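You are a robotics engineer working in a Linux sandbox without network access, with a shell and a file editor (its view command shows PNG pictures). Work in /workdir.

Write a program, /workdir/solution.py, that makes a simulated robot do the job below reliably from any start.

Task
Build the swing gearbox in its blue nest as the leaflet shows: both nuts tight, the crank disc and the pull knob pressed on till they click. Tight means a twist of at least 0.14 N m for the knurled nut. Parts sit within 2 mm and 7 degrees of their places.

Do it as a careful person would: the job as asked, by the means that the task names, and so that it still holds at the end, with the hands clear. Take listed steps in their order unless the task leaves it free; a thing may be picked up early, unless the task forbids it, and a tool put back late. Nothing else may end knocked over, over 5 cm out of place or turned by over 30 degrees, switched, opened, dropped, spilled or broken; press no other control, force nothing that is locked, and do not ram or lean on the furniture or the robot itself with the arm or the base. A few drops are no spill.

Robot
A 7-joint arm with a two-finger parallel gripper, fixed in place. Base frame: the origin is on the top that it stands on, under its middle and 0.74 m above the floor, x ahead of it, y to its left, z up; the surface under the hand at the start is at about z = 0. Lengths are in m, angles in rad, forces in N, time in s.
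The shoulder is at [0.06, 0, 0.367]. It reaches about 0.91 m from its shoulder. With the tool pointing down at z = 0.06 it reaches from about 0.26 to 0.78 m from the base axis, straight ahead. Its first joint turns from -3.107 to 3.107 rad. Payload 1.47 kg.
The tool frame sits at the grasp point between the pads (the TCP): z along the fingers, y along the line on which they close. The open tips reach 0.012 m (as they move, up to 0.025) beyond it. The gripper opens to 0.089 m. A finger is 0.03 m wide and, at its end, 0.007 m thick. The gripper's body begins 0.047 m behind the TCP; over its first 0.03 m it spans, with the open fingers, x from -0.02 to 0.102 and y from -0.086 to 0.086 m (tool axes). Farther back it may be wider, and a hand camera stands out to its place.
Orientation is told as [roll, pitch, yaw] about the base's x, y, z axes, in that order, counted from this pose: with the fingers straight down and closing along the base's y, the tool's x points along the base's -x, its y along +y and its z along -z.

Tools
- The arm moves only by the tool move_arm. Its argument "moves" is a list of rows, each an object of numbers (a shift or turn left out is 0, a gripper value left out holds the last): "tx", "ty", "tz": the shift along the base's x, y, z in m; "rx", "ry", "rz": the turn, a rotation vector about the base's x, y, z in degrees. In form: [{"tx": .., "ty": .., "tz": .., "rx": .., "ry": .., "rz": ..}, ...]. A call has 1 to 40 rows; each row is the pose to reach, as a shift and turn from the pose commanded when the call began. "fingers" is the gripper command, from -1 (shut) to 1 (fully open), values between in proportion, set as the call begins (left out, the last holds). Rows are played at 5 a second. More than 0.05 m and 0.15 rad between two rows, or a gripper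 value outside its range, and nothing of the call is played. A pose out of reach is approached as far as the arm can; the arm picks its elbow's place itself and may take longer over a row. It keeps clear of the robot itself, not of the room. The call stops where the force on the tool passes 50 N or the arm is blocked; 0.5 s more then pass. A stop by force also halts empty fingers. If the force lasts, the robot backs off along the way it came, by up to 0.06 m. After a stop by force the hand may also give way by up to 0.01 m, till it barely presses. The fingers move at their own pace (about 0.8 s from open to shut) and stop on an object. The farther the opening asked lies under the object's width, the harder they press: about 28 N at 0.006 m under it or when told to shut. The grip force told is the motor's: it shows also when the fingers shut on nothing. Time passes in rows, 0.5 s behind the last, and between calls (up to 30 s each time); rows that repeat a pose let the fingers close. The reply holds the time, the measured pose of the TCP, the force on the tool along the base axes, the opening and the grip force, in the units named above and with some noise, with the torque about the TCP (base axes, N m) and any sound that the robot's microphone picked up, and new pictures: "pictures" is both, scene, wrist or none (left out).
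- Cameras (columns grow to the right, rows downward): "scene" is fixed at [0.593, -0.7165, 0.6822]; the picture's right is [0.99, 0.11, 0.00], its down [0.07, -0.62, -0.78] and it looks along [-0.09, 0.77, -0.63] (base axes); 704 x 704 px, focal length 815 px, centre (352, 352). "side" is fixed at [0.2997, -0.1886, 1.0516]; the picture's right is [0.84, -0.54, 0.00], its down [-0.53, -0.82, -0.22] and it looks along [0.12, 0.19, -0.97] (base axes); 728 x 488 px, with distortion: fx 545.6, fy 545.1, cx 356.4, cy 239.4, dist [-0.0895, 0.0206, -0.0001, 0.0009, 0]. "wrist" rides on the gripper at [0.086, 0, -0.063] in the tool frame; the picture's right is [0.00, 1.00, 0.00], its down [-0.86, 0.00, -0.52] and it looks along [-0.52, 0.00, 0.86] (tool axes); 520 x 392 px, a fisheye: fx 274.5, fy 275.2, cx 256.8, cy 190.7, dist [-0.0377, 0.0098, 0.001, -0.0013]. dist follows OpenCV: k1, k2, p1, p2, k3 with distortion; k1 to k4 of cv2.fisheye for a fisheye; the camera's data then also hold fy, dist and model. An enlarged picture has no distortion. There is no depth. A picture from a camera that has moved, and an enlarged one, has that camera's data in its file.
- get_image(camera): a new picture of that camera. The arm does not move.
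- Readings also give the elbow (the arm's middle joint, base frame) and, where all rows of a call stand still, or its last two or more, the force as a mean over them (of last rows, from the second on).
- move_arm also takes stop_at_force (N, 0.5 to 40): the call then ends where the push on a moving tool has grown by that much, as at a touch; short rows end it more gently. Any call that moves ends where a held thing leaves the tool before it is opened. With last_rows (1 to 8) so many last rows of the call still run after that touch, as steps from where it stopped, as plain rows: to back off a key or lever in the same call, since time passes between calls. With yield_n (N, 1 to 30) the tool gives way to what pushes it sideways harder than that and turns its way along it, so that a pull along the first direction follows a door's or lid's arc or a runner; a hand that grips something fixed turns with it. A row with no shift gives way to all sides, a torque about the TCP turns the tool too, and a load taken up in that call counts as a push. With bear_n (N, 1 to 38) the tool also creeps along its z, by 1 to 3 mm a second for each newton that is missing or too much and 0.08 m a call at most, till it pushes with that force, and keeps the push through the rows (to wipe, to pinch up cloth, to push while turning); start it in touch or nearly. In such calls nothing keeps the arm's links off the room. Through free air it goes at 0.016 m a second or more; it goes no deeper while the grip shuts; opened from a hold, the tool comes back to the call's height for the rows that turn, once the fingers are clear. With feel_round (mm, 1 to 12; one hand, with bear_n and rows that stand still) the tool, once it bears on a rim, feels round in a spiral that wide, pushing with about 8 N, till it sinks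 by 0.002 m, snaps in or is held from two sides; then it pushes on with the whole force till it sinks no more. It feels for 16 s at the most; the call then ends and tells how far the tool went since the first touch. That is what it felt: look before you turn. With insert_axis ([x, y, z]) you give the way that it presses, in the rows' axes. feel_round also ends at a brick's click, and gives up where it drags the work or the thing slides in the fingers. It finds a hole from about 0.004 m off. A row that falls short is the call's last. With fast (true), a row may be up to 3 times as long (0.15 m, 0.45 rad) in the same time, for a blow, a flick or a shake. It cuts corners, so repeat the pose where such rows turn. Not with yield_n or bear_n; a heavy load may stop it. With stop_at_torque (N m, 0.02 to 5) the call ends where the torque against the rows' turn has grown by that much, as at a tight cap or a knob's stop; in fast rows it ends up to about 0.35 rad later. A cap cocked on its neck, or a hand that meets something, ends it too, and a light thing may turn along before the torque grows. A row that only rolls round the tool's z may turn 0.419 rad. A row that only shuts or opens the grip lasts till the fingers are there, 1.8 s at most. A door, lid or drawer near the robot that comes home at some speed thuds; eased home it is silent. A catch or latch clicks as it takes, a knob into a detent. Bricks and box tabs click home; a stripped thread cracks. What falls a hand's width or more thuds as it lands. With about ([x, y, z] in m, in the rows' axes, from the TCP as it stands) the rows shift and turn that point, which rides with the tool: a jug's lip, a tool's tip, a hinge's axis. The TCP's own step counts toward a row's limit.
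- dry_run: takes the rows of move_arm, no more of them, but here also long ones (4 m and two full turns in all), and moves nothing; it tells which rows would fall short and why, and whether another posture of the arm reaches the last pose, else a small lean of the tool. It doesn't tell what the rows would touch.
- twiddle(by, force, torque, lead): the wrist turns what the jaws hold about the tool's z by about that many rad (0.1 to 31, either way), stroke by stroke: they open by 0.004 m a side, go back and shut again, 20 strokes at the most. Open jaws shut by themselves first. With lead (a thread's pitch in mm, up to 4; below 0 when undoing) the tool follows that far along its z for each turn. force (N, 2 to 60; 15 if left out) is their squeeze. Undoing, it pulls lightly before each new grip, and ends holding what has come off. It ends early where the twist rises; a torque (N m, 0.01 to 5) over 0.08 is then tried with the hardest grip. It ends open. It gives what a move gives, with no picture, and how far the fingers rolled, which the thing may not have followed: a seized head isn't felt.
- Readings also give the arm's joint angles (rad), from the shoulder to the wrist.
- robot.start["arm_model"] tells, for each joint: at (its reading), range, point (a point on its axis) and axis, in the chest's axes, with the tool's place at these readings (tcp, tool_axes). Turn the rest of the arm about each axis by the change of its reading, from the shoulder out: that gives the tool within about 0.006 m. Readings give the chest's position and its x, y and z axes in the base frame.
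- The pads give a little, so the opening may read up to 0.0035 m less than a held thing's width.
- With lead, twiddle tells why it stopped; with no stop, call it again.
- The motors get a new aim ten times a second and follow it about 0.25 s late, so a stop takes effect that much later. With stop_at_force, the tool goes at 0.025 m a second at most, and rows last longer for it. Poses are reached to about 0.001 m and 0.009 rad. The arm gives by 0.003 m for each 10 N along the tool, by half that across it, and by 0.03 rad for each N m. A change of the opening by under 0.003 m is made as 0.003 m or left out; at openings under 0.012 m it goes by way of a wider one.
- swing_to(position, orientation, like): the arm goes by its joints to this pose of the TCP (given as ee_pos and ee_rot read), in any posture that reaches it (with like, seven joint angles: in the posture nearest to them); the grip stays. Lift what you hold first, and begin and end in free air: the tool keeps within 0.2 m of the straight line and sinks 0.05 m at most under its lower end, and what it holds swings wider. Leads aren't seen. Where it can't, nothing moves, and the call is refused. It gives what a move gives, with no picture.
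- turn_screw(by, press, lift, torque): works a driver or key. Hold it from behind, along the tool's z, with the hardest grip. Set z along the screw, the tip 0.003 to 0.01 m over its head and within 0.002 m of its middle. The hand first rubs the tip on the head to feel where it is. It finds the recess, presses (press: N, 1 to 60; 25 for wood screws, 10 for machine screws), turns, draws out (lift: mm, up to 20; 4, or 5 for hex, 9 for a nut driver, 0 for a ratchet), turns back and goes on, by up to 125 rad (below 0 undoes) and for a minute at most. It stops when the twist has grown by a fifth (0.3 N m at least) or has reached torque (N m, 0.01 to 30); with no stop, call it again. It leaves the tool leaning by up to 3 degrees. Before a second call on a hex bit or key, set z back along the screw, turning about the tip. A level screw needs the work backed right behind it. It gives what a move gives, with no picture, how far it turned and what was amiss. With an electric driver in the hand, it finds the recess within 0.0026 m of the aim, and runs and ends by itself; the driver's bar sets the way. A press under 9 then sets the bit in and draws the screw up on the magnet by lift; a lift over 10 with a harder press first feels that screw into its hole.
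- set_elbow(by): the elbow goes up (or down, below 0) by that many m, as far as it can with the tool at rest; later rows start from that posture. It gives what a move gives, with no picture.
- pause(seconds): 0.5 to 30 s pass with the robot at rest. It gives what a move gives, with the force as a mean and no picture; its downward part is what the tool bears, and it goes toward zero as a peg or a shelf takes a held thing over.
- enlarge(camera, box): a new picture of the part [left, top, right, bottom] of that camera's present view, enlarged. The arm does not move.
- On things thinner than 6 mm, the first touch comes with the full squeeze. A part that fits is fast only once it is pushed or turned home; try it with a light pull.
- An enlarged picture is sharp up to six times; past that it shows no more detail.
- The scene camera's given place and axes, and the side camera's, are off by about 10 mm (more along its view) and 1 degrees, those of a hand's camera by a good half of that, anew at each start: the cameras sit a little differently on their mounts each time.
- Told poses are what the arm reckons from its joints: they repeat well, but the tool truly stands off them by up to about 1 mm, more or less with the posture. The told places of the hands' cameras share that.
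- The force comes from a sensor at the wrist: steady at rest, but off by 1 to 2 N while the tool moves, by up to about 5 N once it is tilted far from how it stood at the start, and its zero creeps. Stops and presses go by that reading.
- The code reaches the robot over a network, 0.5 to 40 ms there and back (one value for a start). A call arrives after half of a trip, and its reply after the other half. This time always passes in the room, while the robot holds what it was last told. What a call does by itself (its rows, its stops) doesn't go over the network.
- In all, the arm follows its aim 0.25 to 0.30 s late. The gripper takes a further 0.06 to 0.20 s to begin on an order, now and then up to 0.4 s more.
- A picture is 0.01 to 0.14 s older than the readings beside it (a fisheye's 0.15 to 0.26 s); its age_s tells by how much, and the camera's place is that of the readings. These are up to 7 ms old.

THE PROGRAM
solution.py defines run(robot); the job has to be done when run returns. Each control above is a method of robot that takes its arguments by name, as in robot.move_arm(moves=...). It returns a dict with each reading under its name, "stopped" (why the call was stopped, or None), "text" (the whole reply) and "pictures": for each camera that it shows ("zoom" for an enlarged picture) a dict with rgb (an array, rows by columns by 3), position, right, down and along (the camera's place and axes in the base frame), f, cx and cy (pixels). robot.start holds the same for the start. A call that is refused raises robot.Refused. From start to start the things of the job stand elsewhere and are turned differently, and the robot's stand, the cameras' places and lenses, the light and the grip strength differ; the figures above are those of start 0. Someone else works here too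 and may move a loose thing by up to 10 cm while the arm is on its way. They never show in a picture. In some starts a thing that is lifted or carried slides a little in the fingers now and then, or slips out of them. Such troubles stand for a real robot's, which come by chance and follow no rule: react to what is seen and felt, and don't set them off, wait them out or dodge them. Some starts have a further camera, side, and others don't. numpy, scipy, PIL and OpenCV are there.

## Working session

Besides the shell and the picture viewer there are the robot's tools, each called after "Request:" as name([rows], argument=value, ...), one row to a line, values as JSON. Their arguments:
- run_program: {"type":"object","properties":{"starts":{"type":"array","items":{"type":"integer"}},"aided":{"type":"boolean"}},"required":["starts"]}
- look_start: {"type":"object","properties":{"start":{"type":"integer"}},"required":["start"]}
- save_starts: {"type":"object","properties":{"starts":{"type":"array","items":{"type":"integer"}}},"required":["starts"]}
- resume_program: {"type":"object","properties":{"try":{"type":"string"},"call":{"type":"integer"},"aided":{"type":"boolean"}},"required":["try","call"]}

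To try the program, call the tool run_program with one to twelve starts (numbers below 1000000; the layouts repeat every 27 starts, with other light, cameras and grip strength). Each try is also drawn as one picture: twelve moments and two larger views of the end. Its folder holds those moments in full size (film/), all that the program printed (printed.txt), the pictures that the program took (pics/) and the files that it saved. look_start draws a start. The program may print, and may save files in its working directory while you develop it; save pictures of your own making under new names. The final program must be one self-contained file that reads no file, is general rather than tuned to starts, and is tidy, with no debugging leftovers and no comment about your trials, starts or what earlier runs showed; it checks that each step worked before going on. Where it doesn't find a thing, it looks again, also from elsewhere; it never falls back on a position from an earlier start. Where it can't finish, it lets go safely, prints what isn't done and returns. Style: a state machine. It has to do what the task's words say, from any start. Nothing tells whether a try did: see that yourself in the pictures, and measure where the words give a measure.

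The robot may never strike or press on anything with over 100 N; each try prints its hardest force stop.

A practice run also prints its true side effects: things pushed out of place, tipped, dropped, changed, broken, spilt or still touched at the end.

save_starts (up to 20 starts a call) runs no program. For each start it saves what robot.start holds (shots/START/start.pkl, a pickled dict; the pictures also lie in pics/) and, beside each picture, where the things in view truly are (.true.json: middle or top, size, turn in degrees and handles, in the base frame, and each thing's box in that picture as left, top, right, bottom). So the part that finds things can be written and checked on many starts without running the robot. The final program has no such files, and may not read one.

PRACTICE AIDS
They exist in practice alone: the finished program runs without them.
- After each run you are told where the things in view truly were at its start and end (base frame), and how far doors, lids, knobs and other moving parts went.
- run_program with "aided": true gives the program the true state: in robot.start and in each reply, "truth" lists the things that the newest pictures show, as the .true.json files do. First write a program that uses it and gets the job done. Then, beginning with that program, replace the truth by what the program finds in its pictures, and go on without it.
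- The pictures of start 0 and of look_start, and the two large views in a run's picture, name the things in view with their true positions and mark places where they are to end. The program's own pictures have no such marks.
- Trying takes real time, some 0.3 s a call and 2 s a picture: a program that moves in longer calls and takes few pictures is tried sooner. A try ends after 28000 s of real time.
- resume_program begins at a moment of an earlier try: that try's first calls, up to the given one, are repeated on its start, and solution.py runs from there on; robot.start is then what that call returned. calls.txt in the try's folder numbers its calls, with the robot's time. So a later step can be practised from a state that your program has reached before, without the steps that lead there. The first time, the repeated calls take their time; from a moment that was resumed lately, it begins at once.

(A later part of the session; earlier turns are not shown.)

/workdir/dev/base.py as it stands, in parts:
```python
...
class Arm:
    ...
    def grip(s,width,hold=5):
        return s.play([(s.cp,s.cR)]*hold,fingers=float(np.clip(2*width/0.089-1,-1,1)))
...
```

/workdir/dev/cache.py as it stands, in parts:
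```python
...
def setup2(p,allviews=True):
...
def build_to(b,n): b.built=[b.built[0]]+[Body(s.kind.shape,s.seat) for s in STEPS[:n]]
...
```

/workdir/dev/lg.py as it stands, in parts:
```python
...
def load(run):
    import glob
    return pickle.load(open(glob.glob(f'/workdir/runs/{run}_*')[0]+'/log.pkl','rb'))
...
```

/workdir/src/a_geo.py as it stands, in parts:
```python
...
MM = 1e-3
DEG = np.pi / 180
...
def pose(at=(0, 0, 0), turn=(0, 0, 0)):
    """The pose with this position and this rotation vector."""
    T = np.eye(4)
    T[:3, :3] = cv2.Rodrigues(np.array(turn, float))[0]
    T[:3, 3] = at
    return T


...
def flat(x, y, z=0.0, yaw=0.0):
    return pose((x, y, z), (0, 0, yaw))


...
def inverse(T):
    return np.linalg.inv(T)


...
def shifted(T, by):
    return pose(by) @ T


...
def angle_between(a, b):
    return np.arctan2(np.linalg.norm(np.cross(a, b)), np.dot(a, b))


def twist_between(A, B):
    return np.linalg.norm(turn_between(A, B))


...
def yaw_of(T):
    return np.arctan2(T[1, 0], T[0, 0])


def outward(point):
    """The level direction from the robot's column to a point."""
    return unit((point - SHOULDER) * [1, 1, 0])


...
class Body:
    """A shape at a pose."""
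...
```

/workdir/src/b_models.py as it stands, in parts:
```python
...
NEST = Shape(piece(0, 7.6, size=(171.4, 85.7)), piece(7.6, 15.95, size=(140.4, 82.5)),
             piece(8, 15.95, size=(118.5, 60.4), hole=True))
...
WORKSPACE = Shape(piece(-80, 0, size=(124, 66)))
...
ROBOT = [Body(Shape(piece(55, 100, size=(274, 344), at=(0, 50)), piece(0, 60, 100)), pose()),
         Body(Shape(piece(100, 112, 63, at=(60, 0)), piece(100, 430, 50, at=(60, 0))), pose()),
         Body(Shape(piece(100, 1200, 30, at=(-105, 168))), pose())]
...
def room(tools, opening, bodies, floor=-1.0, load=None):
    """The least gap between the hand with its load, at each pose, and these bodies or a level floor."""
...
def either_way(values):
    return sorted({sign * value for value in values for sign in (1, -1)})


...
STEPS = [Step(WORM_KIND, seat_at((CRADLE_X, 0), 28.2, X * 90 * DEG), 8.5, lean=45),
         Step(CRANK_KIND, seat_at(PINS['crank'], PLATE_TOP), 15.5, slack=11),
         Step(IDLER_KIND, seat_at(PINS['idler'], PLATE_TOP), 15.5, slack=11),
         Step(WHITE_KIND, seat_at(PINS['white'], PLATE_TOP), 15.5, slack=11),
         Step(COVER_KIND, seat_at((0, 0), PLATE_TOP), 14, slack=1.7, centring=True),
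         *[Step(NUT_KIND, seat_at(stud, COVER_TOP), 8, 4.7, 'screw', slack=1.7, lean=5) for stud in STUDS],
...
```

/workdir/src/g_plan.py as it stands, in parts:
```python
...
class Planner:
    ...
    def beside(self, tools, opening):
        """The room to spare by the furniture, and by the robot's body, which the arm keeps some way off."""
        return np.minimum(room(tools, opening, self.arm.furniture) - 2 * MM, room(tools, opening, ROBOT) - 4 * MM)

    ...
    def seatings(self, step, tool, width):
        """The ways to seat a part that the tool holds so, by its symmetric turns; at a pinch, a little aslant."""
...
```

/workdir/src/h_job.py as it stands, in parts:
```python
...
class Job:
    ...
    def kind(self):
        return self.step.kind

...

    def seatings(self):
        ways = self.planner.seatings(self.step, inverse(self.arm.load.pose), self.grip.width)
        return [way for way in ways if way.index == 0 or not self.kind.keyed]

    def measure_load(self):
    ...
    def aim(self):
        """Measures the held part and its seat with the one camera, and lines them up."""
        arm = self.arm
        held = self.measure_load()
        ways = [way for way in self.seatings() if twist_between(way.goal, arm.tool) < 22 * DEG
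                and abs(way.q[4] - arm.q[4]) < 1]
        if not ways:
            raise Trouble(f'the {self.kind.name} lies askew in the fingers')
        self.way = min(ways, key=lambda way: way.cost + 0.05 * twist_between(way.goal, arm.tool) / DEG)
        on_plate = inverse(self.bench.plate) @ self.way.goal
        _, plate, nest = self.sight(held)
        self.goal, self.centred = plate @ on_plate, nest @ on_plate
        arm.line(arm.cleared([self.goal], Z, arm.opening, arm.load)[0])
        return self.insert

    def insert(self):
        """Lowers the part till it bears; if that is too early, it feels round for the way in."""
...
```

```bash
cd /workdir && cat src/g_plan.py; sed -n 92,217p src/b_models.py
```

```text
# ---------------------------------------------------------------- choosing poses

@dataclass
class Way:
    """A pose for the hand, the pose in free air that it is reached from, and the arm's posture there."""
    cost: float
    index: int
    goal: np.ndarray
    before: np.ndarray
    q: np.ndarray


class Planner:
    """Chooses how to take a part and how to put it down, by clearance, reach and uprightness."""

    SLACK = 9 * MM                              # by how much the fingers are wider than a part they pass
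    LEAN = 47 * DEG                             # the most that the hand leans
    REGRIP = 9.0                                # the demerit of putting a part down to take it anew
    STROKE = 2.3                                # how far the wrist rolls in one stroke on a nut

    def __init__(self, arm, bench):
        self.arm, self.bench = arm, bench

    def beside(self, tools, opening):
        """The room to spare by the furniture, and by the robot's body, which the arm keeps some way off."""
        return np.minimum(room(tools, opening, self.arm.furniture) - 2 * MM, room(tools, opening, ROBOT) - 4 * MM)

    def ways(self, goals, openings, bodies, lean=LEAN, load=None, upward=False, waived=0.0):
        """The ways to these poses from free air, along the fingers or straight down, best first.

        Some of the room to spare may be waived, as the hand goes the last stretch by feel.
        """
        arm, goals = self.arm, np.asarray(goals)
        leans = np.arccos(np.clip(-goals[:, 2, 2], -1, 1))
        index = np.flatnonzero(leans < lean)
        for opening in openings:
            index = index[room(goals[index], opening, [], 0.0) > 0.7 * MM]
        if not len(index):
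            return []
        backs = np.tile(Z, (len(index), 1)) if upward else -goals[index, :3, 2]
        befores = arm.cleared(goals[index], backs, max(openings), load)
        gap = np.min([room(goals[index], opening, bodies) for opening in openings]
                     + [room(goals[index] + share * (befores - goals[index]), max(openings), bodies)
                        for share in (0.2, 0.45)], 0)
        beside = np.min([self.beside(T, max(openings)) for T in np.linspace(goals[index], befores, 4)], 0)
        costs = sum(weight * np.maximum(1 - least / wanted, 0) ** 2
                    for weight, least, wanted in [(4, gap, 5 * MM), (3, beside, 20 * MM), (8, beside, 6 * MM)])
        free = np.minimum(gap - 0.3 * MM, beside) > -waived
        if not free.any():
            return []
        index, befores, costs = index[free], befores[free], costs[free] + 0.05 * leans[index[free]] / DEG
        which, q, strain = arm.chain.postures(goals[index])
        if not len(which):
            return []
        above, more = arm.chain.solve(befores[which], q)
        costs = costs[which] + np.maximum(strain, more)
        costs[np.minimum(arm.arm_room(q), arm.arm_room(above)) < 0.01] = np.inf
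        return [Way(costs[i], index[which[i]], goals[index[which[i]]], befores[which[i]], above[i])
                for i in np.argsort(costs) if np.isfinite(costs[i])]

    def seatings(self, step, tool, width):
        """The ways to seat a part that the tool holds so, by its symmetric turns; at a pinch, a little aslant."""
        bench, kind, screwed = self.bench, step.kind, step.fastening == 'screw'
        if screwed and np.linalg.norm(tool[:2, 3] - tool[:2, 2] * (tool[2, 3] - 8 * MM) / tool[2, 2]) > 2 * MM:
            return []
        seat = shifted(bench.plate @ step.seat, step.landing * MM * Z)
        for slant in (0, 1.5, -1.5):
            goals = turned(seat, np.cross(outward(seat[:3, 3]), Z) * slant * DEG) @ kind.symmetry @ tool
            ways = self.ways(goals, (width, width + 7 * MM), [bench.nest, *bench.assembly()], step.lean * DEG,
                             Body(kind.shape, inverse(tool)), upward=True)
            ways = [way for way in ways if not screwed or self.can_roll(way, width + 8 * MM)]
            for way in ways:
                way.cost += 2 * abs(slant) + 0.8 * screwed * angle_between(way.goal[:3, 2], -Z) / DEG
            if ways:
                return ways
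        return []

    def can_roll(self, way, opening):
        """Whether the hand has room there for a stroke on a nut."""
        rolls = np.array([flat(0, 0, 0, a) for a in np.linspace(0, self.STROKE, 10)])
        return (way.q[6] < self.arm.chain.high[6] - self.STROKE - 0.2
                and self.beside(way.goal @ rolls, opening).min() > 4 * MM)

    def pickings(self, step, part, tried, loose, waived=0.0):
        """Grips and ways to take a part, clear of the fixtures and of these loose things, best first.

        Those from which it can be seated directly are preferred, and those unlike the grips tried in vain.
        """
        kind, found = step.kind, []

        def regrip(grip):
            """The demerit of a grip that is too steep to seat the part with."""
            lean = np.arccos(np.clip(-(step.seat @ kind.symmetry @ grip.tool)[:, 2, 2].min(), -1, 1)) / DEG
            return (lean > step.lean) * (self.REGRIP + 0.1 * np.clip(lean - self.LEAN / DEG, 0, 30))

        def least(grip):
            return grip.cost + regrip(grip) + sum(2 + 2 * (other.pitch == grip.pitch) + (other is grip)
                                                  for other in tried if other.width == grip.width)

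        for grip in sorted(kind.grips, key=least):
            if found and least(grip) > 0.8 * min(way.cost for _, way in found):
                break
            ways = self.ways(part.pose @ kind.symmetry @ grip.tool, (grip.width, grip.width + self.SLACK),
                             self.bench.fixtures() + loose, waived=waived)
            seatings = self.seatings(step, grip.tool, grip.width) if ways else []
            for way in ways:
                onward = [seating.cost + 0.3 * effort(way.q, seating.q) for seating in seatings
                          if seating.index == way.index or not kind.keyed]
                way.cost += least(grip) + min(onward + [self.REGRIP * (not regrip(grip))])
                found.append((grip, way))
        return sorted(found, key=lambda item: item[1].cost + 0.3 * effort(self.arm.q, item[1].q))

    def pressings(self, cap, height, opening, spins):
        """The ways to set the fingertips on the top of a cap; if the hand must lean, it leans across their edge."""
        top = apply(cap.pose, height * Z)
        goals = [turned(flat(*top, yaw_of(cap.pose)) @ spin, np.cross(outward(top), Z) * lean * DEG)
                 @ DOWN @ pose(-fingertip(opening) * Z) for lean in (0, 4, 8, 12) for spin in spins]
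        ways = self.ways(goals, (opening,), self.bench.assembly(), upward=True)
        for way in ways:
            way.cost += 20 * abs(way.goal[2, 0])
        return ways

    def set_downs(self, kind, load, width):
        """The ways to put the held part down on a free spot, as nearly upright as the hand can lean."""
        bench, tool = self.bench, self.arm.tool
        upright = min((pose(turn=Y * lean * DEG) @ DOWN for lean in sorted(range(-45, 46), key=abs)),
                      key=lambda T: round(kind.tilt(T @ load.pose) / (1.5 * DEG)))
        height = max(-apply(upright, load.points)[:, 2].min(), MM - room([upright], width, [], 0.0)[0])
        upright = shifted(upright, np.r_[-apply(upright, load.middle)[:2], height])
        spots = bench.grid[::10, ::10].reshape(-1, 3)
        gaps = np.min([body.distance(spots + 3 * MM * Z) for body in [bench, *bench.fixtures()]], 0)
        gaps = np.min([gaps, *[body.distance(spots + 0.07 * Z) - 0.06 for body in bench.furniture + ROBOT]], 0)
        costs = (np.linalg.norm(spots - tool[:3, 3], axis=1) + 5 * np.maximum(kind.shape.radius + 0.05 - gaps, 0)
                 + 3 * np.maximum(np.abs(np.linalg.norm((spots - SHOULDER)[:, :2], axis=1) - 0.45) - 0.12, 0))
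        goals = [pose(spot * [1, 1, 0]) @ spin @ upright
                 for spot in spots[np.argsort(costs)[:8:2]] for spin in SPINS[::2]]
        return self.ways(goals, (width, width + self.SLACK), [*bench.fixtures(), bench], load=load, upward=True)
    balls += [(0, 0, -140, 48), (0, 0, -175, 57), (0, 0, -215, 50), (87, 0, -66, 23), (60, 0, -95, 14),
              (-47, 0, -93, 26), (-47, 0, -122, 26)]
    return np.array(balls) * MM


def room(tools, opening, bodies, floor=-1.0, load=None):
    """The least gap between the hand with its load, at each pose, and these bodies or a level floor."""
    tools, balls = np.asarray(tools), hand_balls(opening)
    if load is not None:
        points = load.points[::max(1, len(load.points) // 50)]
        balls = np.vstack([balls, np.c_[points, np.zeros(len(points))]])
    centres = balls[:, :3] @ tools[:, :3, :3].transpose(0, 2, 1) + tools[:, None, :3, 3]
    gaps = centres[..., 2] - floor
    for body in bodies:
        gaps = np.minimum(gaps, body.distance(centres))
    return (gaps - balls[:, 3]).min(1)


@dataclass
class Grip:
    """A way to hold a part. The point pinched and the tool's pose are in the part's frame."""
    width: float
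    middle: np.ndarray
    tool: np.ndarray
    pitch: float
    cost: float


PITCHES = (0, 3, 8, 14, 22, 32, 45, 60, 75, 90, 105, 120, 135)
SLIDES = (0, 6, 11)                             # how far from the middle of the pads a part is pinched
CORNERS = (*SLIDES, 12.8)


def either_way(values):
    return sorted({sign * value for value in values for sign in (1, -1)})


def grips(shape, width, height, length, reach, cost=0.0, turn=(0, 0, 0), pitches=PITCHES, slides=SLIDES):
    """The grips that pinch a part along an upright line of this length, with the tips about reach past its middle."""
    middle, tip = pose(height * MM * Z, turn), fingertip(width * MM)
    line = apply(middle, np.outer(np.linspace(-0.5, 0.5, 21) * length * MM, Z))
    wider = [Body(Shape(p), pose()) for p in shape.pieces if p[4] > (width / 2 + 0.5) * MM]
    found = []
    for pitch, slide, share in itertools.product(either_way(pitches), either_way(slides), (1, 0.55, 0.1)):
        tool = middle @ pose(turn=Y * pitch * DEG) @ DOWN @ pose((slide * MM, 0, share * reach * MM - tip))
        x, _, z = apply(inverse(tool), line).T
        covered = np.mean((np.abs(x) < 14 * MM) & (z < tip - 0.5 * MM))
        if covered > max(0.4, 3.2 / length) and room([tool], width * MM, wider)[0] > MM:
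            found.append(Grip(width * MM, middle[:3, 3], tool, abs(pitch) * DEG,
                              cost + 4 * (1 - covered) + 0.5 * (1 - share) + 0.05 * abs(slide) + 0.03 * abs(pitch)))
    return found


SPINS = np.array([flat(0, 0, 0, a * DEG) for a in range(0, 360, 10)])


@dataclass
class Kind:
    """A kind of part. From above it shows its colour at the height face, over this outline (a diameter, or sides)."""
    name: str
    shape: Shape
    colour: str
    face: float
    outline: tuple
    grips: list
    falls: tuple = ()                           # the tilts at which it can lie when it has fallen over
    symmetry: np.ndarray = field(default_factory=SPINS.copy)        # the turns that leave it the same to grip
    keyed: bool = False                         # whether only one of these turns is right in its seat
    rest: tuple = (0, 0, 0)                     # how it is turned when it lies as it should
    shiny: bool = False                         # whether highlights would pass for its edges

    def lying(self, place, tilt=0.0):
        """The part at rest on a level surface, with its middle over a place."""
        body = Body(self.shape, pose(turn=Y * tilt * DEG) @ pose(turn=self.rest))
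        return Body(self.shape, place @ shifted(body.pose, -np.r_[body.middle[:2], body.points[:, 2].min()]))

    def tilt(self, T):
        """How far a pose is tilted from the way the part should lie."""
        return abs(angle_between(T[:3, 2], Z) - np.linalg.norm(self.rest))


WORM_KIND = Kind('steel worm', WORM, 'grey', 4, (42, 8),
                 grips(WORM, 42, 0, 5, 3, turn=X * 90 * DEG, pitches=(0,), slides=CORNERS)
                 + grips(WORM, 8.4, 0, 10, 3, pitches=(90, 80, 70, 60, 50), slides=CORNERS)
                 + grips(WORM, 8.4, 6, 10, 3, cost=1, pitches=(90, 80, 70, 60, 50), slides=CORNERS),
                 symmetry=np.vstack([SPINS, SPINS @ pose(turn=X * np.pi)]), rest=Y * 90 * DEG, shiny=True)
CRANK_KIND = Kind('black crank gear', CRANK, 'black', 4, (38,),
                  grips(CRANK, 11.9, 11.4, 12, 4.9) + grips(CRANK, 38.6, 2.7, 4.6, 1.5, cost=3)
                  + grips(CRANK, 6, 29.5, 7, 2.4, cost=12), (90, 119))
IDLER_KIND = Kind('yellow idler gear', IDLER, 'yellow', 9, (36,),
                  grips(IDLER, 12, 14.7, 8, 3.4) + grips(IDLER, 36.7, 8.2, 3.5, 4, cost=3), (32, 90, 143, 180))
WHITE_KIND = Kind('white gear', WHITE, 'white', 16, (28,),
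                  grips(WHITE, 9, 22, 7, 2.4) + grips(WHITE, 28.7, 14.7, 6.5, 4, cost=3)
                  + grips(WHITE, 6, 31.5, 7, 2.4, cost=12), (62, 90, 122))
COVER_KIND = Kind('cover', COVER, 'grey', 14, (122, 66), grips(COVER, 58, 17, 16, 8),
                  symmetry=SPINS[::18], keyed=True)
NUT_KIND = Kind('knurled nut', NUT, 'yellow', 8, (17,), grips(NUT, 16.7, 8, 8, 3.5), (49, 90, 180))
KNOB_KIND = Kind('pull knob', KNOB, 'blue', 15, (20,), grips(KNOB, 19, 14.5, 7, 4.5), (70, 90, 180))
DISC_KIND = Kind('crank disc', DISC, 'red', 7, (25,), grips(DISC, 25, 5.5, 8, 3.3), (90, -157), keyed=True)


@dataclass
class Step:
    """One step of the leaflet. Heights are in mm above the part's seat."""
    kind: Kind
    seat: np.ndarray                            # its pose in the plate's frame
    entry: float                                # where it first meets what it goes on
    landing: float = 0.0                        # where it comes to rest before it is fastened
    fastening: str = ''
    slack: float = 3.0                          # how far above its landing it may stop and yet be in
    lean: float = 25.0                          # by how many degrees the hand may lean as it seats it
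    centring: bool = False                      # whether it must draw the plate to the nest's middle to clear the rim


def seat_at(place, height, turn=(0, 0, 0)):
    return pose(np.r_[place, height] * MM, turn)


STEPS = [Step(WORM_KIND, seat_at((CRADLE_X, 0), 28.2, X * 90 * DEG), 8.5, lean=45),
         Step(CRANK_KIND, seat_at(PINS['crank'], PLATE_TOP), 15.5, slack=11),
         Step(IDLER_KIND, seat_at(PINS['idler'], PLATE_TOP), 15.5, slack=11),
         Step(WHITE_KIND, seat_at(PINS['white'], PLATE_TOP), 15.5, slack=11),
         Step(COVER_KIND, seat_at((0, 0), PLATE_TOP), 14, slack=1.7, centring=True),
         *[Step(NUT_KIND, seat_at(stud, COVER_TOP), 8, 4.7, 'screw', slack=1.7, lean=5) for stud in STUDS],
         Step(KNOB_KIND, seat_at(PINS['white'], 42), 8.5, 1, 'press'),
         Step(DISC_KIND, seat_at(PINS['crank'], 40.2), 8.3, 1, 'press')]
```

```bash
cd /workdir && cat src/d_arm.py; sed -n 1,31p src/b_models.py; cat dev/t_440.py
```

```text
# ---------------------------------------------------------------- the arm

class Chain:
    """The arm's kinematics, for many postures at once."""

    FLIP = 2.65                                 # the fifth joint with the wrist flipped, for near work

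    def __init__(self, start):
        model, chest = start['arm_model'], np.array(start['chest position'])
        self.zero = np.array(model['at'])
        self.points = np.array(model['point']) + chest
        self.axes = unit(np.array(model['axis']))
        self.tool = frame(*model['tool_axes'], model['tcp'] + chest)
        self.low, self.high = np.array(model['range']).T
        self.low[3] = 0.33                      # the elbow stays on this side of straight
        self.twists = np.zeros((7, 4, 4))
        for twist, point, axis in zip(self.twists, self.points, self.axes):
            twist[:3, :3] = np.cross(np.eye(3), axis)
            twist[:3, 3] = np.cross(point, axis)

    def forward(self, q):
        """The tool's poses, and a point and the direction of each joint's axis."""
        T = np.tile(np.eye(4), (len(q), 1, 1))
        points, axes = [], []
        for i, twist in enumerate(self.twists):
            points.append(T[:, :3, :3] @ self.points[i] + T[:, :3, 3])
            axes.append(T[:, :3, :3] @ self.axes[i])
            a = (q[:, i] - self.zero[i])[:, None, None]
            T = T @ (np.eye(4) + np.sin(a) * twist + (1 - np.cos(a)) * twist @ twist)
        return T @ self.tool, np.stack(points, 1), np.stack(axes, 1)

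    def postures(self, tools):
        """The ways to reach tool poses, with the wrist plain or flipped: the pose's index, joints, strain."""
        tools = np.asarray(tools)
        bearing = np.arctan2(tools[:, 1, 3], tools[:, 0, 3] - SHOULDER[0])
        upright = Rotation.from_rotvec(np.cross(-tools[:, :3, 2], Z)).apply(tools[:, :3, 0])
        roll = bearing - np.arctan2(upright[:, 1], upright[:, 0])
        seeds = []
        for flip, bend in [(0, 0.8), (self.FLIP, -0.5), (-self.FLIP, -0.5)]:
            seeds.append(np.tile([0, 0.3, 0, 2.1, flip, bend, 0], (len(tools), 1)))
            seeds[-1][:, 0], seeds[-1][:, 6] = bearing, wrap(roll - flip)
        index = np.tile(np.arange(len(tools)), 3)
        q, strain = self.solve(tools[index], np.vstack(seeds))
        found = np.isfinite(strain)
        return index[found], q[found], strain[found]

    def solve(self, tools, seeds, passing=False):
        """Joint angles for tool poses, near the seeds, and their strain (infinite if out of reach).

        Unless it is only passing through, the arm keeps its elbow up and its wrist easy.
        """
        tools = np.asarray(tools)
        q = seeds + np.zeros((len(tools), 7))
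        margin = np.array([0.2, 0.2, 0.2, 0.2, 0.2, 0.2, 0.25])
        weight = np.array([0, 0, 0.4, 0, 0.2, 0, 0]) * (not passing)
        flipped = np.abs(q[:, 4]) > np.pi / 2
        easy = np.outer(flipped * np.sign(q[:, 4]) * self.FLIP, np.arange(7) == 4)
        for _ in range(30):
            T, points, axes = self.forward(q)
            miss = np.hstack([400 * (tools[:, :3, 3] - T[:, :3, 3]),
                              50 * np.cross(T[:, :3, :3], tools[:, :3, :3], axis=1).sum(2)])
            J = np.concatenate([400 * np.cross(axes, T[:, None, :3, 3] - points), 100 * axes], 2)
            excess = q - np.clip(q, self.low + margin, self.high - margin)
            stiffness = weight + 0.05 + 150 * (excess != 0)
            step = np.linalg.solve(J @ J.transpose(0, 2, 1) + stiffness[:, None] * np.eye(7),
                                   J @ miss[..., None] - (weight * (q - easy) + 150 * excess)[..., None])[..., 0]
            q = q + step * np.minimum(1, 0.25 / (np.abs(step).max(1, keepdims=True) + 1e-9))
            if np.abs(step).max() < 2e-3:
                break
        strain = (3 * weight * (q - easy) ** 2 + 150 * excess ** 2).sum(1) + 0.3 * flipped
        strain += 3 * np.maximum(0.9 - q[:, 3], 0) ** 2 + 10 * np.maximum(q[:, 3] - 2.8, 0) ** 2
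        strain += 15 * np.maximum(-1.1 - q[:, 1], 0) ** 2
        reached = (np.linalg.norm(miss, axis=1) < 0.5) & ((np.abs(q[:, 2]) < 0.9) | passing)
        reached &= np.all((q > self.low + 0.08) & (q < self.high - 0.08), 1)
        return q, np.where(reached, strain, np.inf)

    def link_balls(self, q):
        """Centres and radii of balls that cover the forearm and the wrist."""
        points = self.forward(q)[1]
        forearm = [points[:, 3] + s * (points[:, 4] - points[:, 3]) for s in np.linspace(0, 0.8, 5)]
        return np.stack(forearm + [points[:, 4], points[:, 6]], 1), np.array([0.06] * 5 + [0.07, 0.055])


def effort(start, end):
    """How much of a way it is from one posture to another; a flip of the wrist counts extra."""
    return 0.45 * np.abs(end - start).max(-1) + 3 * (np.abs(end[..., 4] - start[..., 4]) > 1.5)


class Trouble(Exception):
    """A step that did not work; the state machine decides what follows."""


class Arm:
    """Moves the hand, clear of what is known to stand about."""

    CLUTTER = 0.040                             # no loose part on the bench stands higher,
    HEAP = 0.085                                # nor one that has fallen on the gearbox,
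    UNKNOWN = 0.285                             # nor the leaflet
    MARGIN = 0.015
    STRIDE = np.array([1.5, 1.2, 0.8, 1.5, 0.55, 1.2, 5.0])     # how far each joint turns in one swing
    LOW_ARCHES = [(0.015, [0.5]), (0.04, [0.5]), (0.03, [0.3, 0.7]), (0.09, [0.5]), (0.05, [0, 0.5, 1])]
    HIGH_ARCHES = [(0.12, [0.1, 0.5, 0.9]), (0.2, [0, 0.5, 1]), (0.12, np.arange(7) / 6), (0.3, np.arange(7) / 6)]

    def __init__(self, robot):
        self.robot = robot
        self.chain = Chain(robot.start)
        self.floor = self.UNKNOWN               # the height that the hand stays over in free air
        self.furniture = []                     # bodies that the whole arm keeps clear of
        self.work = []                          # bodies that the hand only passes over
        self.load = None                        # the held body, in the tool's frame
        self.pinched = None                     # the width of what the fingers squeeze
        self.clicked = False                    # whether a click has been heard since this was last cleared
        self.travelled = False                  # and whether the arm has got anywhere
        self.read(robot.start)

    def read(self, reply, aimed=None):
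        """Takes in a reply. The pose aimed at, which the next rows count from, holds if the tool is about there."""
        self.tool = pose(reply['ee_pos'], Rotation.from_euler('xyz', reply['ee_rot']).as_rotvec()) @ DOWN
        there = aimed is not None and gap_between(aimed, self.tool) < 1.8 * MM and twist_between(aimed, self.tool) < DEG
        self.aimed = aimed if there else self.tool
        self.q = np.array(reply['joint angles'])
        self.opening = reply['opening']
        self.clicked |= any(sound in str(reply.get('heard')) for sound in ('snap', 'click'))
        self.still = False
        return reply

    def rest(self):
        """Lets the arm come to rest, as a picture is older than the readings beside it."""
        if not self.still:
            self.read(self.robot.pause(seconds=0.5), self.aimed)
            self.still = True

    def play(self, tools, **options):
        """Plays rows through these poses."""
        rows = [dict(zip(('tx', 'ty', 'tz', 'rx', 'ry', 'rz'),
                         np.r_[T[:3, 3] - self.aimed[:3, 3], turn_between(self.aimed, T) / DEG].tolist()))
                for T in tools]
        if 'opening' in options:
            options['fingers'] = float(np.clip(2 * options.pop('opening') / FULL_OPENING - 1, -1, 1))
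        return self.read(self.robot.move_arm(moves=rows, **options), None if 'bear_n' in options else tools[-1])

    def line(self, goal, step=0.03, **options):
        """Goes straight to a pose. Tells why it was stopped, if it was."""
        start = self.aimed
        turn, shift = turn_between(start, goal), goal[:3, 3] - start[:3, 3]
        count = int(np.clip(np.ceil(max(np.linalg.norm(shift) / step, np.linalg.norm(turn) / 0.14)), 1, 40))
        stopped = self.play([shifted(turned(start, s * turn), s * shift) for s in np.arange(1, count + 1) / count],
                            **options)['stopped']
        if stopped and 'on the row' in stopped:
            share = (self.tool[:3, 3] - start[:3, 3]) @ shift / max(shift @ shift, 1e-9)
            self.aimed = shifted(turned(start, np.clip(share, 0, 1) * turn), share * shift)
        return stopped

    def stay(self, rows, **options):
        return self.play([self.aimed] * rows, **options)

    def open_to(self, opening):
        self.pinched = None
        if abs(opening - self.opening) > 2 * MM:
            self.stay(1, opening=opening)

    def pinch(self, width):
        """Squeezes something of this width. Tells whether it is there."""
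        self.pinched = width
        self.stay(1, opening=width - 8 * MM)
        return -4 * MM < self.opening - width < 2 * MM

    def release(self):
        self.load = None
        if self.pinched:
            self.open_to(max(self.opening, self.pinched) + 8 * MM)

    def feel_to(self, goal, near, step=0.005, forces=(3.5, 3.5)):
        """Goes straight for a pose till it meets something; after a stop farther off than near it tries again."""
        for force in forces:
            stopped = self.line(goal, step, stop_at_force=force)
            if not stopped or gap_between(self.tool, goal) < near or self.dropped():
                break
        return stopped

    def dropped(self):
        return self.load is not None and self.opening < self.pinched - 5 * MM

    def holds(self):
        return self.load is not None and not self.dropped()

    def rise(self, direction=Z):
        """Draws the hand back into free air; from under furniture, along the fingers.

        A held thing that resists is let go.
        """
        def least_gap(back):
            goal = self.cleared([self.aimed], back, self.opening, self.load)[0]
            return min(room(np.linspace(self.aimed, goal, 8), self.opening, self.furniture).min(), 8 * MM)

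        if least_gap(-self.aimed[:3, 2]) > least_gap(direction) + MM:
            direction = -self.aimed[:3, 2]
        for _ in range(3):
            goal = self.cleared([self.aimed], direction, self.opening, self.load)[0]
            if gap_between(self.aimed, goal) < 1.5 * MM:
                break
            stopped = self.line(goal, 0.012, **({} if self.load is None else {'stop_at_force': 12}))
            if stopped and self.load is not None and not self.dropped():
                self.release()
                raise Trouble('the part would not come up')

    def unfold(self):
        """Takes the hand straight up a little, and towards the middle of its reach, for a fresh posture."""
        at = self.aimed[:3, 3]
        out = np.clip(0.4 - np.linalg.norm((at - SHOULDER)[:2]), -0.1, 0.1) * (at[2] > self.UNKNOWN)
        self.line(shifted(self.aimed, out * outward(at) + np.clip(0.45 - at[2], 0, 0.08) * Z), stop_at_force=20)

    def cleared(self, tools, backs, opening, load):
        """These poses, each drawn back along its direction till the hand and its load are in free air."""
        tools = np.array(tools)
        for _ in range(40):
            lack = 5 * MM - room(tools, opening, self.work, self.floor, load)
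            if lack.max() < 0.5 * MM:
                break
            tools[:, :3, 3] += backs * np.maximum(lack, 0)[:, None]
        return tools

    def arm_room(self, q):
        centres, radii = self.chain.link_balls(q)
        gaps = centres[..., 2] - self.floor
        for body in self.furniture + ROBOT[::2]:
            gaps = np.minimum(gaps, body.distance(centres))
        return (gaps - radii).min(1)

    def free_room(self, q, opening):
        """The gap in free air at each posture; over the bench a small one counts as enough."""
        tools = self.chain.forward(q)[0]
        low = room(tools, opening, self.work, self.floor, self.load) + self.MARGIN - 3 * MM
        beside = room(tools, opening, self.furniture + ROBOT, load=self.load)
        return np.minimum.reduce([low, beside, self.arm_room(q)])

    def passable(self, stops):
        """Whether the swings through these postures are direct and clear; only near its ends may the way be tight."""
        legs = np.linspace(stops[:-1], stops[1:], 48, axis=1)
        tips = [self.chain.forward(leg)[0][:, :3, 3] for leg in legs]
        if any(np.linalg.norm(p - np.linspace(p[0], p[-1], len(p)), axis=1).max() > 0.16
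               or p[:, 2].min() < min(p[0, 2], p[-1, 2]) - 0.035 for p in tips):
            return False
        tips, gaps = np.vstack(tips), self.free_room(np.vstack(legs), self.opening)
        needed = np.min([gaps[i] - 2 * MM + 0.15 * np.linalg.norm(tips - tips[i], axis=1) for i in (0, -1)], 0)
        return np.all(gaps >= np.minimum(needed, self.MARGIN))

    def aside(self, q):
        """A posture near this one in which the hand has more room."""
        tool = self.chain.forward(q[None])[0][0]
        near, strain = self.chain.solve([shifted(tool, apply(spin, (0.08, 0, 0.03))) for spin in SPINS[::3]], q)
        near = np.vstack([q, near[np.isfinite(strain)]])
        return near[np.argmax(self.free_room(near, self.opening) + self.free_room((near + q) / 2, self.opening))]

    def arches(self, start, end, rise, shares):
        """Postures at these shares of the way between two others, with the hand raised, and perhaps moved in or out."""
        share = np.array(shares)[:, None]
        seeds = start + share * (end - start)
        tools = self.chain.forward(seeds)[0]
        ends = self.chain.forward(np.array([start, end]))[0][:, 2, 3]
        tools[:, 2, 3] = ends[0] + share[:, 0] * (ends[1] - ends[0]) + rise
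        for out, passing in itertools.product((0, 0.06, -0.06, -0.15), (False, True)):
            vias, strain = self.chain.solve([shifted(T, out * outward(T[:3, 3])) for T in tools], seeds, passing)
            if np.isfinite(strain).all():
                yield vias

    def routes(self, start, end):
        """Ever wider ways from one posture to another, as the postures to swing through."""
        yield np.array([start, end])
        for arches, sidestep in itertools.product((self.LOW_ARCHES, self.HIGH_ARCHES), (False, True)):
            first, last = ([start, self.aside(start)], [self.aside(end), end]) if sidestep else ([start], [end])
            for arch in arches:
                for vias in self.arches(first[-1], last[0], *arch):
                    yield np.array([*first, *vias, *last])

    def travel(self, goal, q):
        """Goes through free air to a pose, in the posture q. Tells whether there was a way."""
        self.rise()
        near = np.abs(q - self.q).max() < 0.35 and gap_between(self.tool, goal) < 0.02
        stops = np.array([self.q, q]) if near else next(filter(self.passable, self.routes(self.q, q)), None)
        if stops is None:
            return False
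        stops = np.vstack([np.linspace(a, b, 2 + int(np.max(np.abs(b - a) / self.STRIDE)))[1:]
                           for a, b in zip(stops, stops[1:])])
        for tool, like in zip([*self.chain.forward(stops)[0][:-1], goal], stops):
            orientation = Rotation.from_matrix((tool @ DOWN)[:3, :3]).as_euler('xyz')
            try:
                reply = self.robot.swing_to(position=tool[:3, 3].tolist(), orientation=orientation.tolist(),
                                            like=like.tolist())
            except self.robot.Refused:
                return False
            if self.read(reply, tool)['stopped']:
                raise Trouble('stopped on the way: ' + reply['stopped'])
        arrived = gap_between(self.tool, goal) < 5 * MM
        self.travelled |= arrived
        return arrived

    def take(self, ways):
        """Travels to the start of the best of these ways that it can get to; gives that way, or None."""
        for way in sorted(ways, key=lambda way: way.cost + 0.3 * effort(self.q, way.q))[:20]:
            if self.travel(way.before, way.q):
                return way
        return None

    def reach_best(self, tools, costs):
        """Travels to the cheapest of these poses that is free and in reach. Tells whether there was a way."""
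        tools = np.asarray(tools)
        index, q, strain = self.chain.postures(tools)
        costs = np.asarray(costs)[index] + strain + effort(self.q, q)
        costs[self.free_room(q, self.opening) < 0.8 * self.MARGIN] = np.inf
        return any(np.isfinite(costs[i]) and self.travel(tools[index[i]], q[i]) for i in np.argsort(costs)[:8])


# ---------------------------------------------------------------- the things

# The plate's frame: origin on the bench under its middle, x along it away from the worm.
PINS = {'white': (-26, 0), 'idler': (0, 0), 'crank': (26, 0)}
STUDS = [(-9, -21.5), (47, 19)]
CRADLE_X, PLATE_TOP, PIN_TOP, STUD_TOP, COVER_TOP = -44.8, 14, 29.2, 47, 39

NEST = Shape(piece(0, 7.6, size=(171.4, 85.7)), piece(7.6, 15.95, size=(140.4, 82.5)),
             piece(8, 15.95, size=(118.5, 60.4), hole=True))
PLATE = Shape(piece(8, PLATE_TOP, 5.8, size=(115.6, 57.5)),
              *[p for at in PINS.values() for p in (piece(PLATE_TOP, PIN_TOP - 1, 2, at=at),
                                                    piece(PIN_TOP - 1, PIN_TOP, 2, top=1, at=at))],
              *[p for at in STUDS for p in (piece(PLATE_TOP, STUD_TOP - 1, 2.45, at=at),
                                            piece(STUD_TOP - 1, STUD_TOP, 2.45, top=1.45, at=at))],
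              *[piece(PLATE_TOP, 25.4, size=(12.8, 4), at=(CRADLE_X, y)) for y in (-14.8, 14.8)],
              *[piece(25.4, 32.4, size=(3, 4), at=(CRADLE_X + x, y)) for x in (-4.9, 4.9) for y in (-14.8, 14.8)])
RACK_POSTS = Shape(*[piece(6, 24, size=(12.8, 4), at=(-170, -60 + y)) for y in (-14.8, 14.8)])
RACKS = Shape(piece(0, 6, size=(180, 52), at=(-220, 50)), piece(0, 6, size=(48, 52), at=(-170, -60)),
              *[piece(6, 21, 2, at=(-220 + x, 50)) for x in (-57, 0, 57)], *RACK_POSTS.pieces)
WORKSPACE = Shape(piece(-80, 0, size=(124, 66)))
THREAD_PITCH = 0.8
TORQUE = 0.19                                   # N m, with a margin over the 0.14 that makes a nut tight
# The leaflet's frame: origin in the middle of its foot, y towards its back, where the bench ends.
LEAFLET = Body(Shape(piece(-2, 0, size=(420, 297), at=(0, 148.5))), pose(turn=X * 63.2 * DEG))
LEAFLET_BACK = Shape(piece(0, 4, size=(420, 193), at=(0, 96.5)), piece(0, 200, size=(300, 80), at=(0, 150)))
WALLS = Shape(piece(0, 1500, size=(200, 1600), at=(-700, 0)), piece(0, 1500, size=(1800, 200), at=(0, 500)))
ROBOT = [Body(Shape(piece(55, 100, size=(274, 344), at=(0, 50)), piece(0, 60, 100)), pose()),
         Body(Shape(piece(100, 112, 63, at=(60, 0)), piece(100, 430, 50, at=(60, 0))), pose()),
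         Body(Shape(piece(100, 1200, 30, at=(-105, 168))), pose())]
from dev.cache import *
import dev.off as O
p=R('042_start440'); j,V=setup2(p); b=j.bench; k=WORM_KIND; j.arm.floor=0.04; j.arm.work=[Body(WORKSPACE,shifted(b.nest.pose,0.05*Z))]
P0=b.plate.copy()
for g in [g for g in k.grips if g.width>0.02]:
    out=[]
    for dx in (-2,-1,0,1):
        b.plate=shifted(P0,X*dx*MM)
        W=j.planner.seatings(STEPS[0],g.tool,g.width)
        out.append((len(W),sorted({int(round(np.degrees(np.arctan2(-w.goal[0,2],-w.goal[2,2])))) for w in W}), round(float(min([w.cost for w in W]+[99])),1)))
    print(apply(inverse(g.tool),g.middle)*1000,out)
```

```bash
cd /workdir && cat > dev/t_lay.py <<'E'
from dev.cache import *
from collections import defaultdict
D=defaultdict(list)
for p in sorted(glob.glob('/workdir/runs/0*/cal.pkl')):
    s=int(p.split('_start')[1].split('/')[0]); 
    try: trim,nest,plate,leaf=pickle.load(open(p,'rb'))
    except Exception: continue
    D[s%27].append((p[14:-8],np.r_[plate[:2,3]/MM,yaw_of(plate)/DEG]))
for l in sorted(D):
    a=np.array([x[1] for x in D[l]]); print(l,len(a),np.round(np.median(a,0)),np.round(np.ptp(a,axis=0),1),round(np.hypot(np.median(a[:,0])-60,np.median(a[:,1]))),D[l][-1][0])
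E
./py -m dev.t_lay; ./py -m dev.t_440
```

```text
0 7 [443.  30. -39.] [1.4 0.8 0.5] 384 031_start405
1 7 [357. 256.  -7.] [1.2 1.  0.7] 392 031_start406
2 5 [ 510.  154. -134.] [0.6 0.9 1. ] 476 031_start407
3 7 [335. 301.  -0.] [1.  1.  1.1] 408 030_start381
4 5 [ 536.  191. -128.] [0.8 1.2 0.4] 513 031_start409
5 7 [304.  19. -51.] [1.5 1.9 0.5] 245 031_start410
6 5 [268.  26. -46.] [1.4 1.  0.8] 209 042_start438
7 8 [ 202. -218.  -96.] [1.9 1.1 2.5] 260 042_start439
8 12 [ 204. -143.  -94.] [2.  2.1 0.9] 203 042_start440
9 12 [ 288. -338.  -89.] [1.8 1.4 0.5] 407 038_start414
10 4 [244. 136. -41.] [0.5 0.7 0.3] 229 030_start388
11 5 [ 219. -164.  -97.] [1.1 0.8 0.5] 228 030_start389
12 7 [ 261. -248.  -90.] [1.  1.2 0.7] 319 031_start417
13 6 [773.  80. 177.] [1.7 1.5 0.4] 717 031_start418
14 9 [359. 237.  -5.] [1.8 0.6 1.1] 382 031_start419
15 5 [264. 141. -41.] [0.9 0.9 0.3] 248 030_start393
16 5 [334. 287.  -1.] [0.7 2.1 0.4] 397 027_start367
17 2 [295. 454. -89.] [0.6 0.7 0. ] 512 025_start314
18 5 [309.  11. -49.] [1.1 1.2 0.1] 249 027_start369
19 3 [ 438.  287. -131.] [1.3 1.  0.2] 475 030_start397
20 1 [ 416. -283.  176.] [0. 0. 0.] 455 019_start101
21 7 [448. -73. -48.] [2.1 1.3 0.5] 395 030_start399
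22 5 [356. 261.  -3.] [2.2 0.9 0.6] 395 025_start319
23 3 [438. -51. -46.] [2.  0.2 0.2] 382 027_start374
24 2 [326.  78. -40.] [0.5 1.1 2.5] 277 030_start402
25 3 [ 320. -119.  -84.] [1.1 1.  0.4] 286 027_start376
26 4 [ 520.  138. -136.] [2.4 0.4 3.5] 480 026_start350
[12.8  -0.   20.77] [(0, [], 99.0), (0, [], 99.0), (2, [5], 16.2), (4, [2, 4, 5], 13.5)]
[12.8  -0.   22.12] [(0, [], 99.0), (0, [], 99.0), (2, [5], 15.9), (5, [2, 3, 4, 5], 13.3)]
[11.   -0.   20.77] [(0, [], 99.0), (0, [], 99.0), (2, [5], 15.9), (4, [2, 4, 5], 13.3)]
[11.   -0.   22.12] [(0, [], 99.0), (0, [], 99.0), (2, [5], 15.7), (5, [2, 3, 4, 5], 13.1)]
[ 6.   -0.   20.77] [(0, [], 99.0), (0, [], 99.0), (2, [5], 15.3), (2, [4], 13.4)]
[ 6.   -0.   22.12] [(0, [], 99.0), (0, [], 99.0), (2, [5], 15.0), (3, [3, 4], 13.2)]
[ 0.   -0.   20.77] [(0, [], 99.0), (0, [], 99.0), (5, [4, 5], 17.2), (3, [4], 15.2)]
[ 0.   -0.   22.12] [(0, [], 99.0), (0, [], 99.0), (5, [4, 5], 15.7), (3, [4], 13.8)]
[-6.   -0.   20.77] [(0, [], 99.0), (0, [], 99.0), (1, [5], 15.2), (1, [4], 13.2)]
[-6.   -0.   22.12] [(0, [], 99.0), (0, [], 99.0), (1, [5], 14.9), (2, [3, 4], 13.0)]
[-11.    -0.    20.77] [(0, [], 99.0), (0, [], 99.0), (1, [5], 15.8), (3, [2, 4, 5], 13.2)]
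[-11.    -0.    22.12] [(0, [], 99.0), (0, [], 99.0), (2, [3, 5], 15.5), (4, [2, 3, 4, 5], 12.9)]
[-12.8   -0.    20.77] [(0, [], 99.0), (0, [], 99.0), (1, [5], 16.0), (2, [2, 5], 13.3)]
[-12.8   -0.    22.12] [(0, [], 99.0), (0, [], 99.0), (2, [3, 5], 15.7), (4, [2, 3, 4, 5], 13.1)]
```

```bash
cd /workdir && cat > /tmp/e.py <<'E'
import sys; sys.path.insert(0,'dev'); from sub import sub
sub('b_models.py',[("""    centring: bool = False  ""","""    slant: float = 1.5                          # and by how many the part itself may, where room or reach is short
    centring: bool = False  """),("8.5, lean=45),","8.5, lean=45, slant=6),")])
sub('g_plan.py',[('''    def seatings(self, step, tool, width):
        """The ways to seat a part that the tool holds so, by its symmetric turns; at a pinch, a little aslant."""
''','''    def seatings(self, step, tool, width, suits=lambda way: True):
        """The ways to seat a part that the tool holds so, by its symmetric turns; at a pinch, a little aslant."""
'''),("""        seat = shifted(bench.plate @ step.seat, step.landing * MM * Z)
        for slant in (0, 1.5, -1.5):
""","""        seat, found = shifted(bench.plate @ step.seat, step.landing * MM * Z), []
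        for slant in sorted(either_way(np.arange(0, step.slant + 1, 1.5))[::-1], key=abs):
"""),("""            ways = [way for way in ways if not screwed or self.can_roll(way, width + 8 * MM)]
            for way in ways:
                way.cost += 2 * abs(slant) + 0.8 * screwed * angle_between(way.goal[:3, 2], -Z) / DEG
            if ways:
                return ways
        return []

    def can_roll(self, way, opening):
        \"\"\"Whether the hand has room there for a stroke on a nut.\"\"\"
        rolls = np.array([flat(0, 0, 0, a) for a in np.linspace(0, self.STROKE, 10)])
        return (way.q[6] < self.arm.chain.high[6] - self.STROKE - 0.2
                and self.beside(way.goal @ rolls, opening).min() > 4 * MM)
""","""            for way in filter(suits, ways):
                way.cost += 3 * abs(slant) / step.slant + (self.rolling(way, width + 8 * MM) if screwed else 0)
                found += [way] * (way.cost < np.inf)
            if any(way.cost < self.REGRIP for way in found):
                break
        return found

    def rolling(self, way, opening):
        \"\"\"The demerit of a pose to turn a nut from: the hand should be upright and have ample room for a stroke.\"\"\"
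        stroke = way.goal @ [flat(0, 0, 0, a) for a in np.linspace(0, self.STROKE, 10)]
        if way.q[6] > self.arm.chain.high[6] - self.STROKE - 0.2 or self.beside(stroke, opening).min() < 4 * MM:
            return np.inf
        return 0.8 * angle_between(way.goal[:3, 2], -Z) / DEG
""")])
sub('g_plan.py',[("                found += [way] * (way.cost < np.inf)\n","                if np.isfinite(way.cost):\n                    found.append(way)\n")])
sub('h_job.py',[("""    def seatings(self):
        ways = self.planner.seatings(self.step, inverse(self.arm.load.pose), self.grip.width)
        return [way for way in ways if way.index == 0 or not self.kind.keyed]
""","""    def seatings(self, from_here=False):
        \"\"\"The ways to seat the held part; if asked, only those for which the hand stays about as it is.\"\"\"
        def suits(way):
            near = twist_between(way.goal, self.arm.tool) < 22 * DEG and abs(way.q[4] - self.arm.q[4]) < 1
            return (way.index == 0 or not self.kind.keyed) and (near or not from_here)

        return self.planner.seatings(self.step, inverse(self.arm.load.pose), self.grip.width, suits)
"""),("""        ways = [way for way in self.seatings() if twist_between(way.goal, arm.tool) < 22 * DEG
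                and abs(way.q[4] - arm.q[4]) < 1]
""","""        ways = self.seatings(from_here=True)
""")])
E
python /tmp/e.py; cat > dev/t_margin.py <<'E'
from dev.cache import *
for s in sys.argv[1:]:
    p=R(s); j,V=setup2(p); b=j.bench; j.arm.floor=0.04; j.arm.work=[Body(WORKSPACE,shifted(b.nest.pose,0.05*Z))]
    P0=b.plate.copy(); N0=b.nest.pose.copy(); print(s)
    for n,step in enumerate(STEPS):
        build_to(b,n); k=step.kind; G=sorted(k.grips,key=lambda g:g.cost)[:3]; out=[]
        for d in (0,3,6):
            sh=-outward(P0[:3,3])*d*MM*(1 if P0[0,3]<0.5 else -1)
            b.plate=shifted(P0,sh); b.nest=Body(NEST,shifted(N0,sh))
            W=[w for g in G[:1] for w in j.planner.seatings(step,g.tool,g.width)]
            if W:
                w=min(W,key=lambda w:w.cost); sl=angle_between((w.goal@inverse(G[0].tool))[:3,2],(b.plate@step.seat)[:3,2])/DEG
                out.append(f'{len(W):3d} c{w.cost:5.1f} s{min(sl,180-sl):.1f} r{room([w.goal],G[0].width+7*MM,ROBOT)[0]/MM:3.0f}')
            else: out.append('  none             ')
        print('  ',k.name[:10].ljust(10),' | '.join(out))
E
./py -m dev.t_margin 042_start440 030_start389 042_start438 030_start388 031_start418
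```

```text
042_start440
   steel worm  43 c  6.8 s5.3 r  8 |  15 c 10.2 s5.3 r  6 |   4 c 15.8 s5.3 r  4
   black cran  62 c  0.6 s0.0 r 34 |  62 c  0.6 s0.0 r 31 |  60 c  0.6 s0.0 r 28
   yellow idl   8 c  1.8 s0.0 r 24 |   8 c  1.8 s0.0 r 23 |   8 c  1.8 s0.0 r 22
   white gear  56 c  3.1 s0.0 r 31 |  68 c  3.1 s0.0 r 29 |  66 c  3.2 s0.0 r 27
   cover        none              |   none              |   none             
   knurled nu  42 c  4.8 s1.5 r 22 |   none              |   none             
   knurled nu  44 c  0.4 s0.0 r 61 |  43 c  0.4 s0.0 r 59 |  43 c  0.4 s0.0 r 57
   pull knob   71 c  0.6 s0.0 r 27 |  71 c  0.6 s0.0 r 26 |  71 c  0.6 s0.0 r 24
   crank disc  24 c  0.5 s0.0 r 43 |  24 c  0.5 s0.0 r 45 |  24 c  0.5 s0.0 r 44
030_start389
   steel worm  42 c  0.9 s0.0 r 17 |  42 c  1.2 s0.0 r 15 |  38 c  1.5 s0.0 r 13
   black cran 100 c  0.6 s0.0 r 38 |  70 c  0.6 s0.0 r 36 |  70 c  0.6 s0.0 r 34
   yellow idl  10 c  1.7 s0.0 r 41 |  10 c  1.7 s0.0 r 39 |  10 c  1.7 s0.0 r 37
   white gear  64 c  2.9 s0.0 r 34 |  64 c  2.9 s0.0 r 32 |  64 c  2.9 s0.0 r 30
   cover        4 c  0.5 s0.0 r 21 |   4 c  0.7 s0.0 r 18 |   4 c  1.0 s0.0 r 15
   knurled nu  43 c  0.5 s0.0 r 30 |  43 c  0.5 s0.0 r 29 |  43 c  0.5 s0.0 r 28
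   knurled nu  63 c  0.2 s0.0 r 63 |  63 c  0.2 s0.0 r 61 |  62 c  0.2 s0.0 r 59
   pull knob   72 c  0.5 s0.0 r 45 |  72 c  0.5 s0.0 r 43 |  72 c  0.5 s0.0 r 41
   crank disc  25 c  0.5 s0.0 r 24 |  25 c  0.5 s0.0 r 32 |  25 c  0.5 s0.0 r 31
042_start438
   steel worm  29 c  0.5 s0.0 r 41 |  27 c  0.6 s0.0 r 38 |  26 c  0.6 s0.0 r 35
   black cran  72 c  0.6 s0.0 r 57 |  72 c  0.6 s0.0 r 54 |  72 c  0.6 s0.0 r 51
   yellow idl  12 c  1.7 s0.0 r 47 |  12 c  1.7 s0.0 r 44 |  12 c  1.8 s0.0 r 41
   white gear  70 c  3.0 s0.0 r 56 |  70 c  3.0 s0.0 r 53 |  70 c  3.1 s0.0 r 50
   cover        4 c  0.5 s0.0 r 49 |   4 c  0.5 s0.0 r 46 |   4 c  0.5 s0.0 r 43
   knurled nu  43 c  0.5 s0.0 r 24 |  43 c  0.5 s0.0 r 44 |  43 c  0.5 s0.0 r 42
   knurled nu  62 c  0.4 s0.0 r 91 |  62 c  0.4 s0.0 r 88 |  42 c  0.4 s0.0 r 85
   pull knob   72 c  0.5 s0.0 r 57 |  72 c  0.5 s0.0 r 54 |  72 c  0.6 s0.0 r 51
   crank disc  24 c  0.5 s0.0 r 51 |  24 c  0.5 s0.0 r 48 |  24 c  0.5 s0.0 r 46
030_start388
   steel worm  27 c  0.8 s0.0 r 18 |  27 c  0.9 s0.0 r 25 |  24 c  0.9 s0.0 r 23
   black cran  75 c  0.6 s0.0 r 29 |  74 c  0.6 s0.0 r 27 |  74 c  0.6 s0.0 r 25
   yellow idl  12 c  1.7 s0.0 r 30 |  12 c  1.7 s0.0 r 28 |  12 c  1.7 s0.0 r 26
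   white gear  60 c  2.9 s0.0 r 31 |  56 c  2.9 s0.0 r 28 |  56 c  2.9 s0.0 r 26
   cover        4 c  0.4 s0.0 r 48 |   4 c  0.5 s0.0 r 46 |   4 c  0.5 s0.0 r 43
   knurled nu  43 c  0.5 s0.0 r 32 |  43 c  0.5 s0.0 r 29 |  43 c  0.5 s0.0 r 27
   knurled nu  62 c  0.3 s0.0 r 56 |  62 c  0.4 s0.0 r 54 |  62 c  0.4 s0.0 r 93
   pull knob   72 c  0.5 s0.0 r 35 |  72 c  0.5 s0.0 r 33 |  72 c  0.5 s0.0 r 31
   crank disc  26 c  0.5 s0.0 r 34 |  26 c  0.5 s0.0 r 32 |  26 c  0.5 s0.0 r 30
031_start418
   steel worm   8 c  0.9 s0.0 r586 |   6 c  1.1 s0.0 r566 |   6 c  1.1 s0.0 r569
   black cran  36 c  0.2 s0.0 r540 |  36 c  0.2 s0.0 r543 |  36 c  0.2 s0.0 r546
   yellow idl   6 c  1.5 s0.0 r577 |   6 c  1.6 s0.0 r580 |   2 c  5.3 s1.5 r581
   white gear   none              |   none              |   none             
   cover        2 c  0.3 s0.0 r564 |   1 c  0.4 s0.0 r567 |   2 c  3.3 s1.5 r567
   knurled nu  21 c  4.7 s1.5 r577 |   none              |   none             
   knurled nu  21 c  0.0 s0.0 r493 |  21 c  0.0 s0.0 r496 |  21 c  0.0 s0.0 r499
   pull knob    none              |   none              |   none             
   crank disc  12 c  0.1 s0.0 r529 |  12 c  0.1 s0.0 r532 |  12 c  0.1 s0.0 r535
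```

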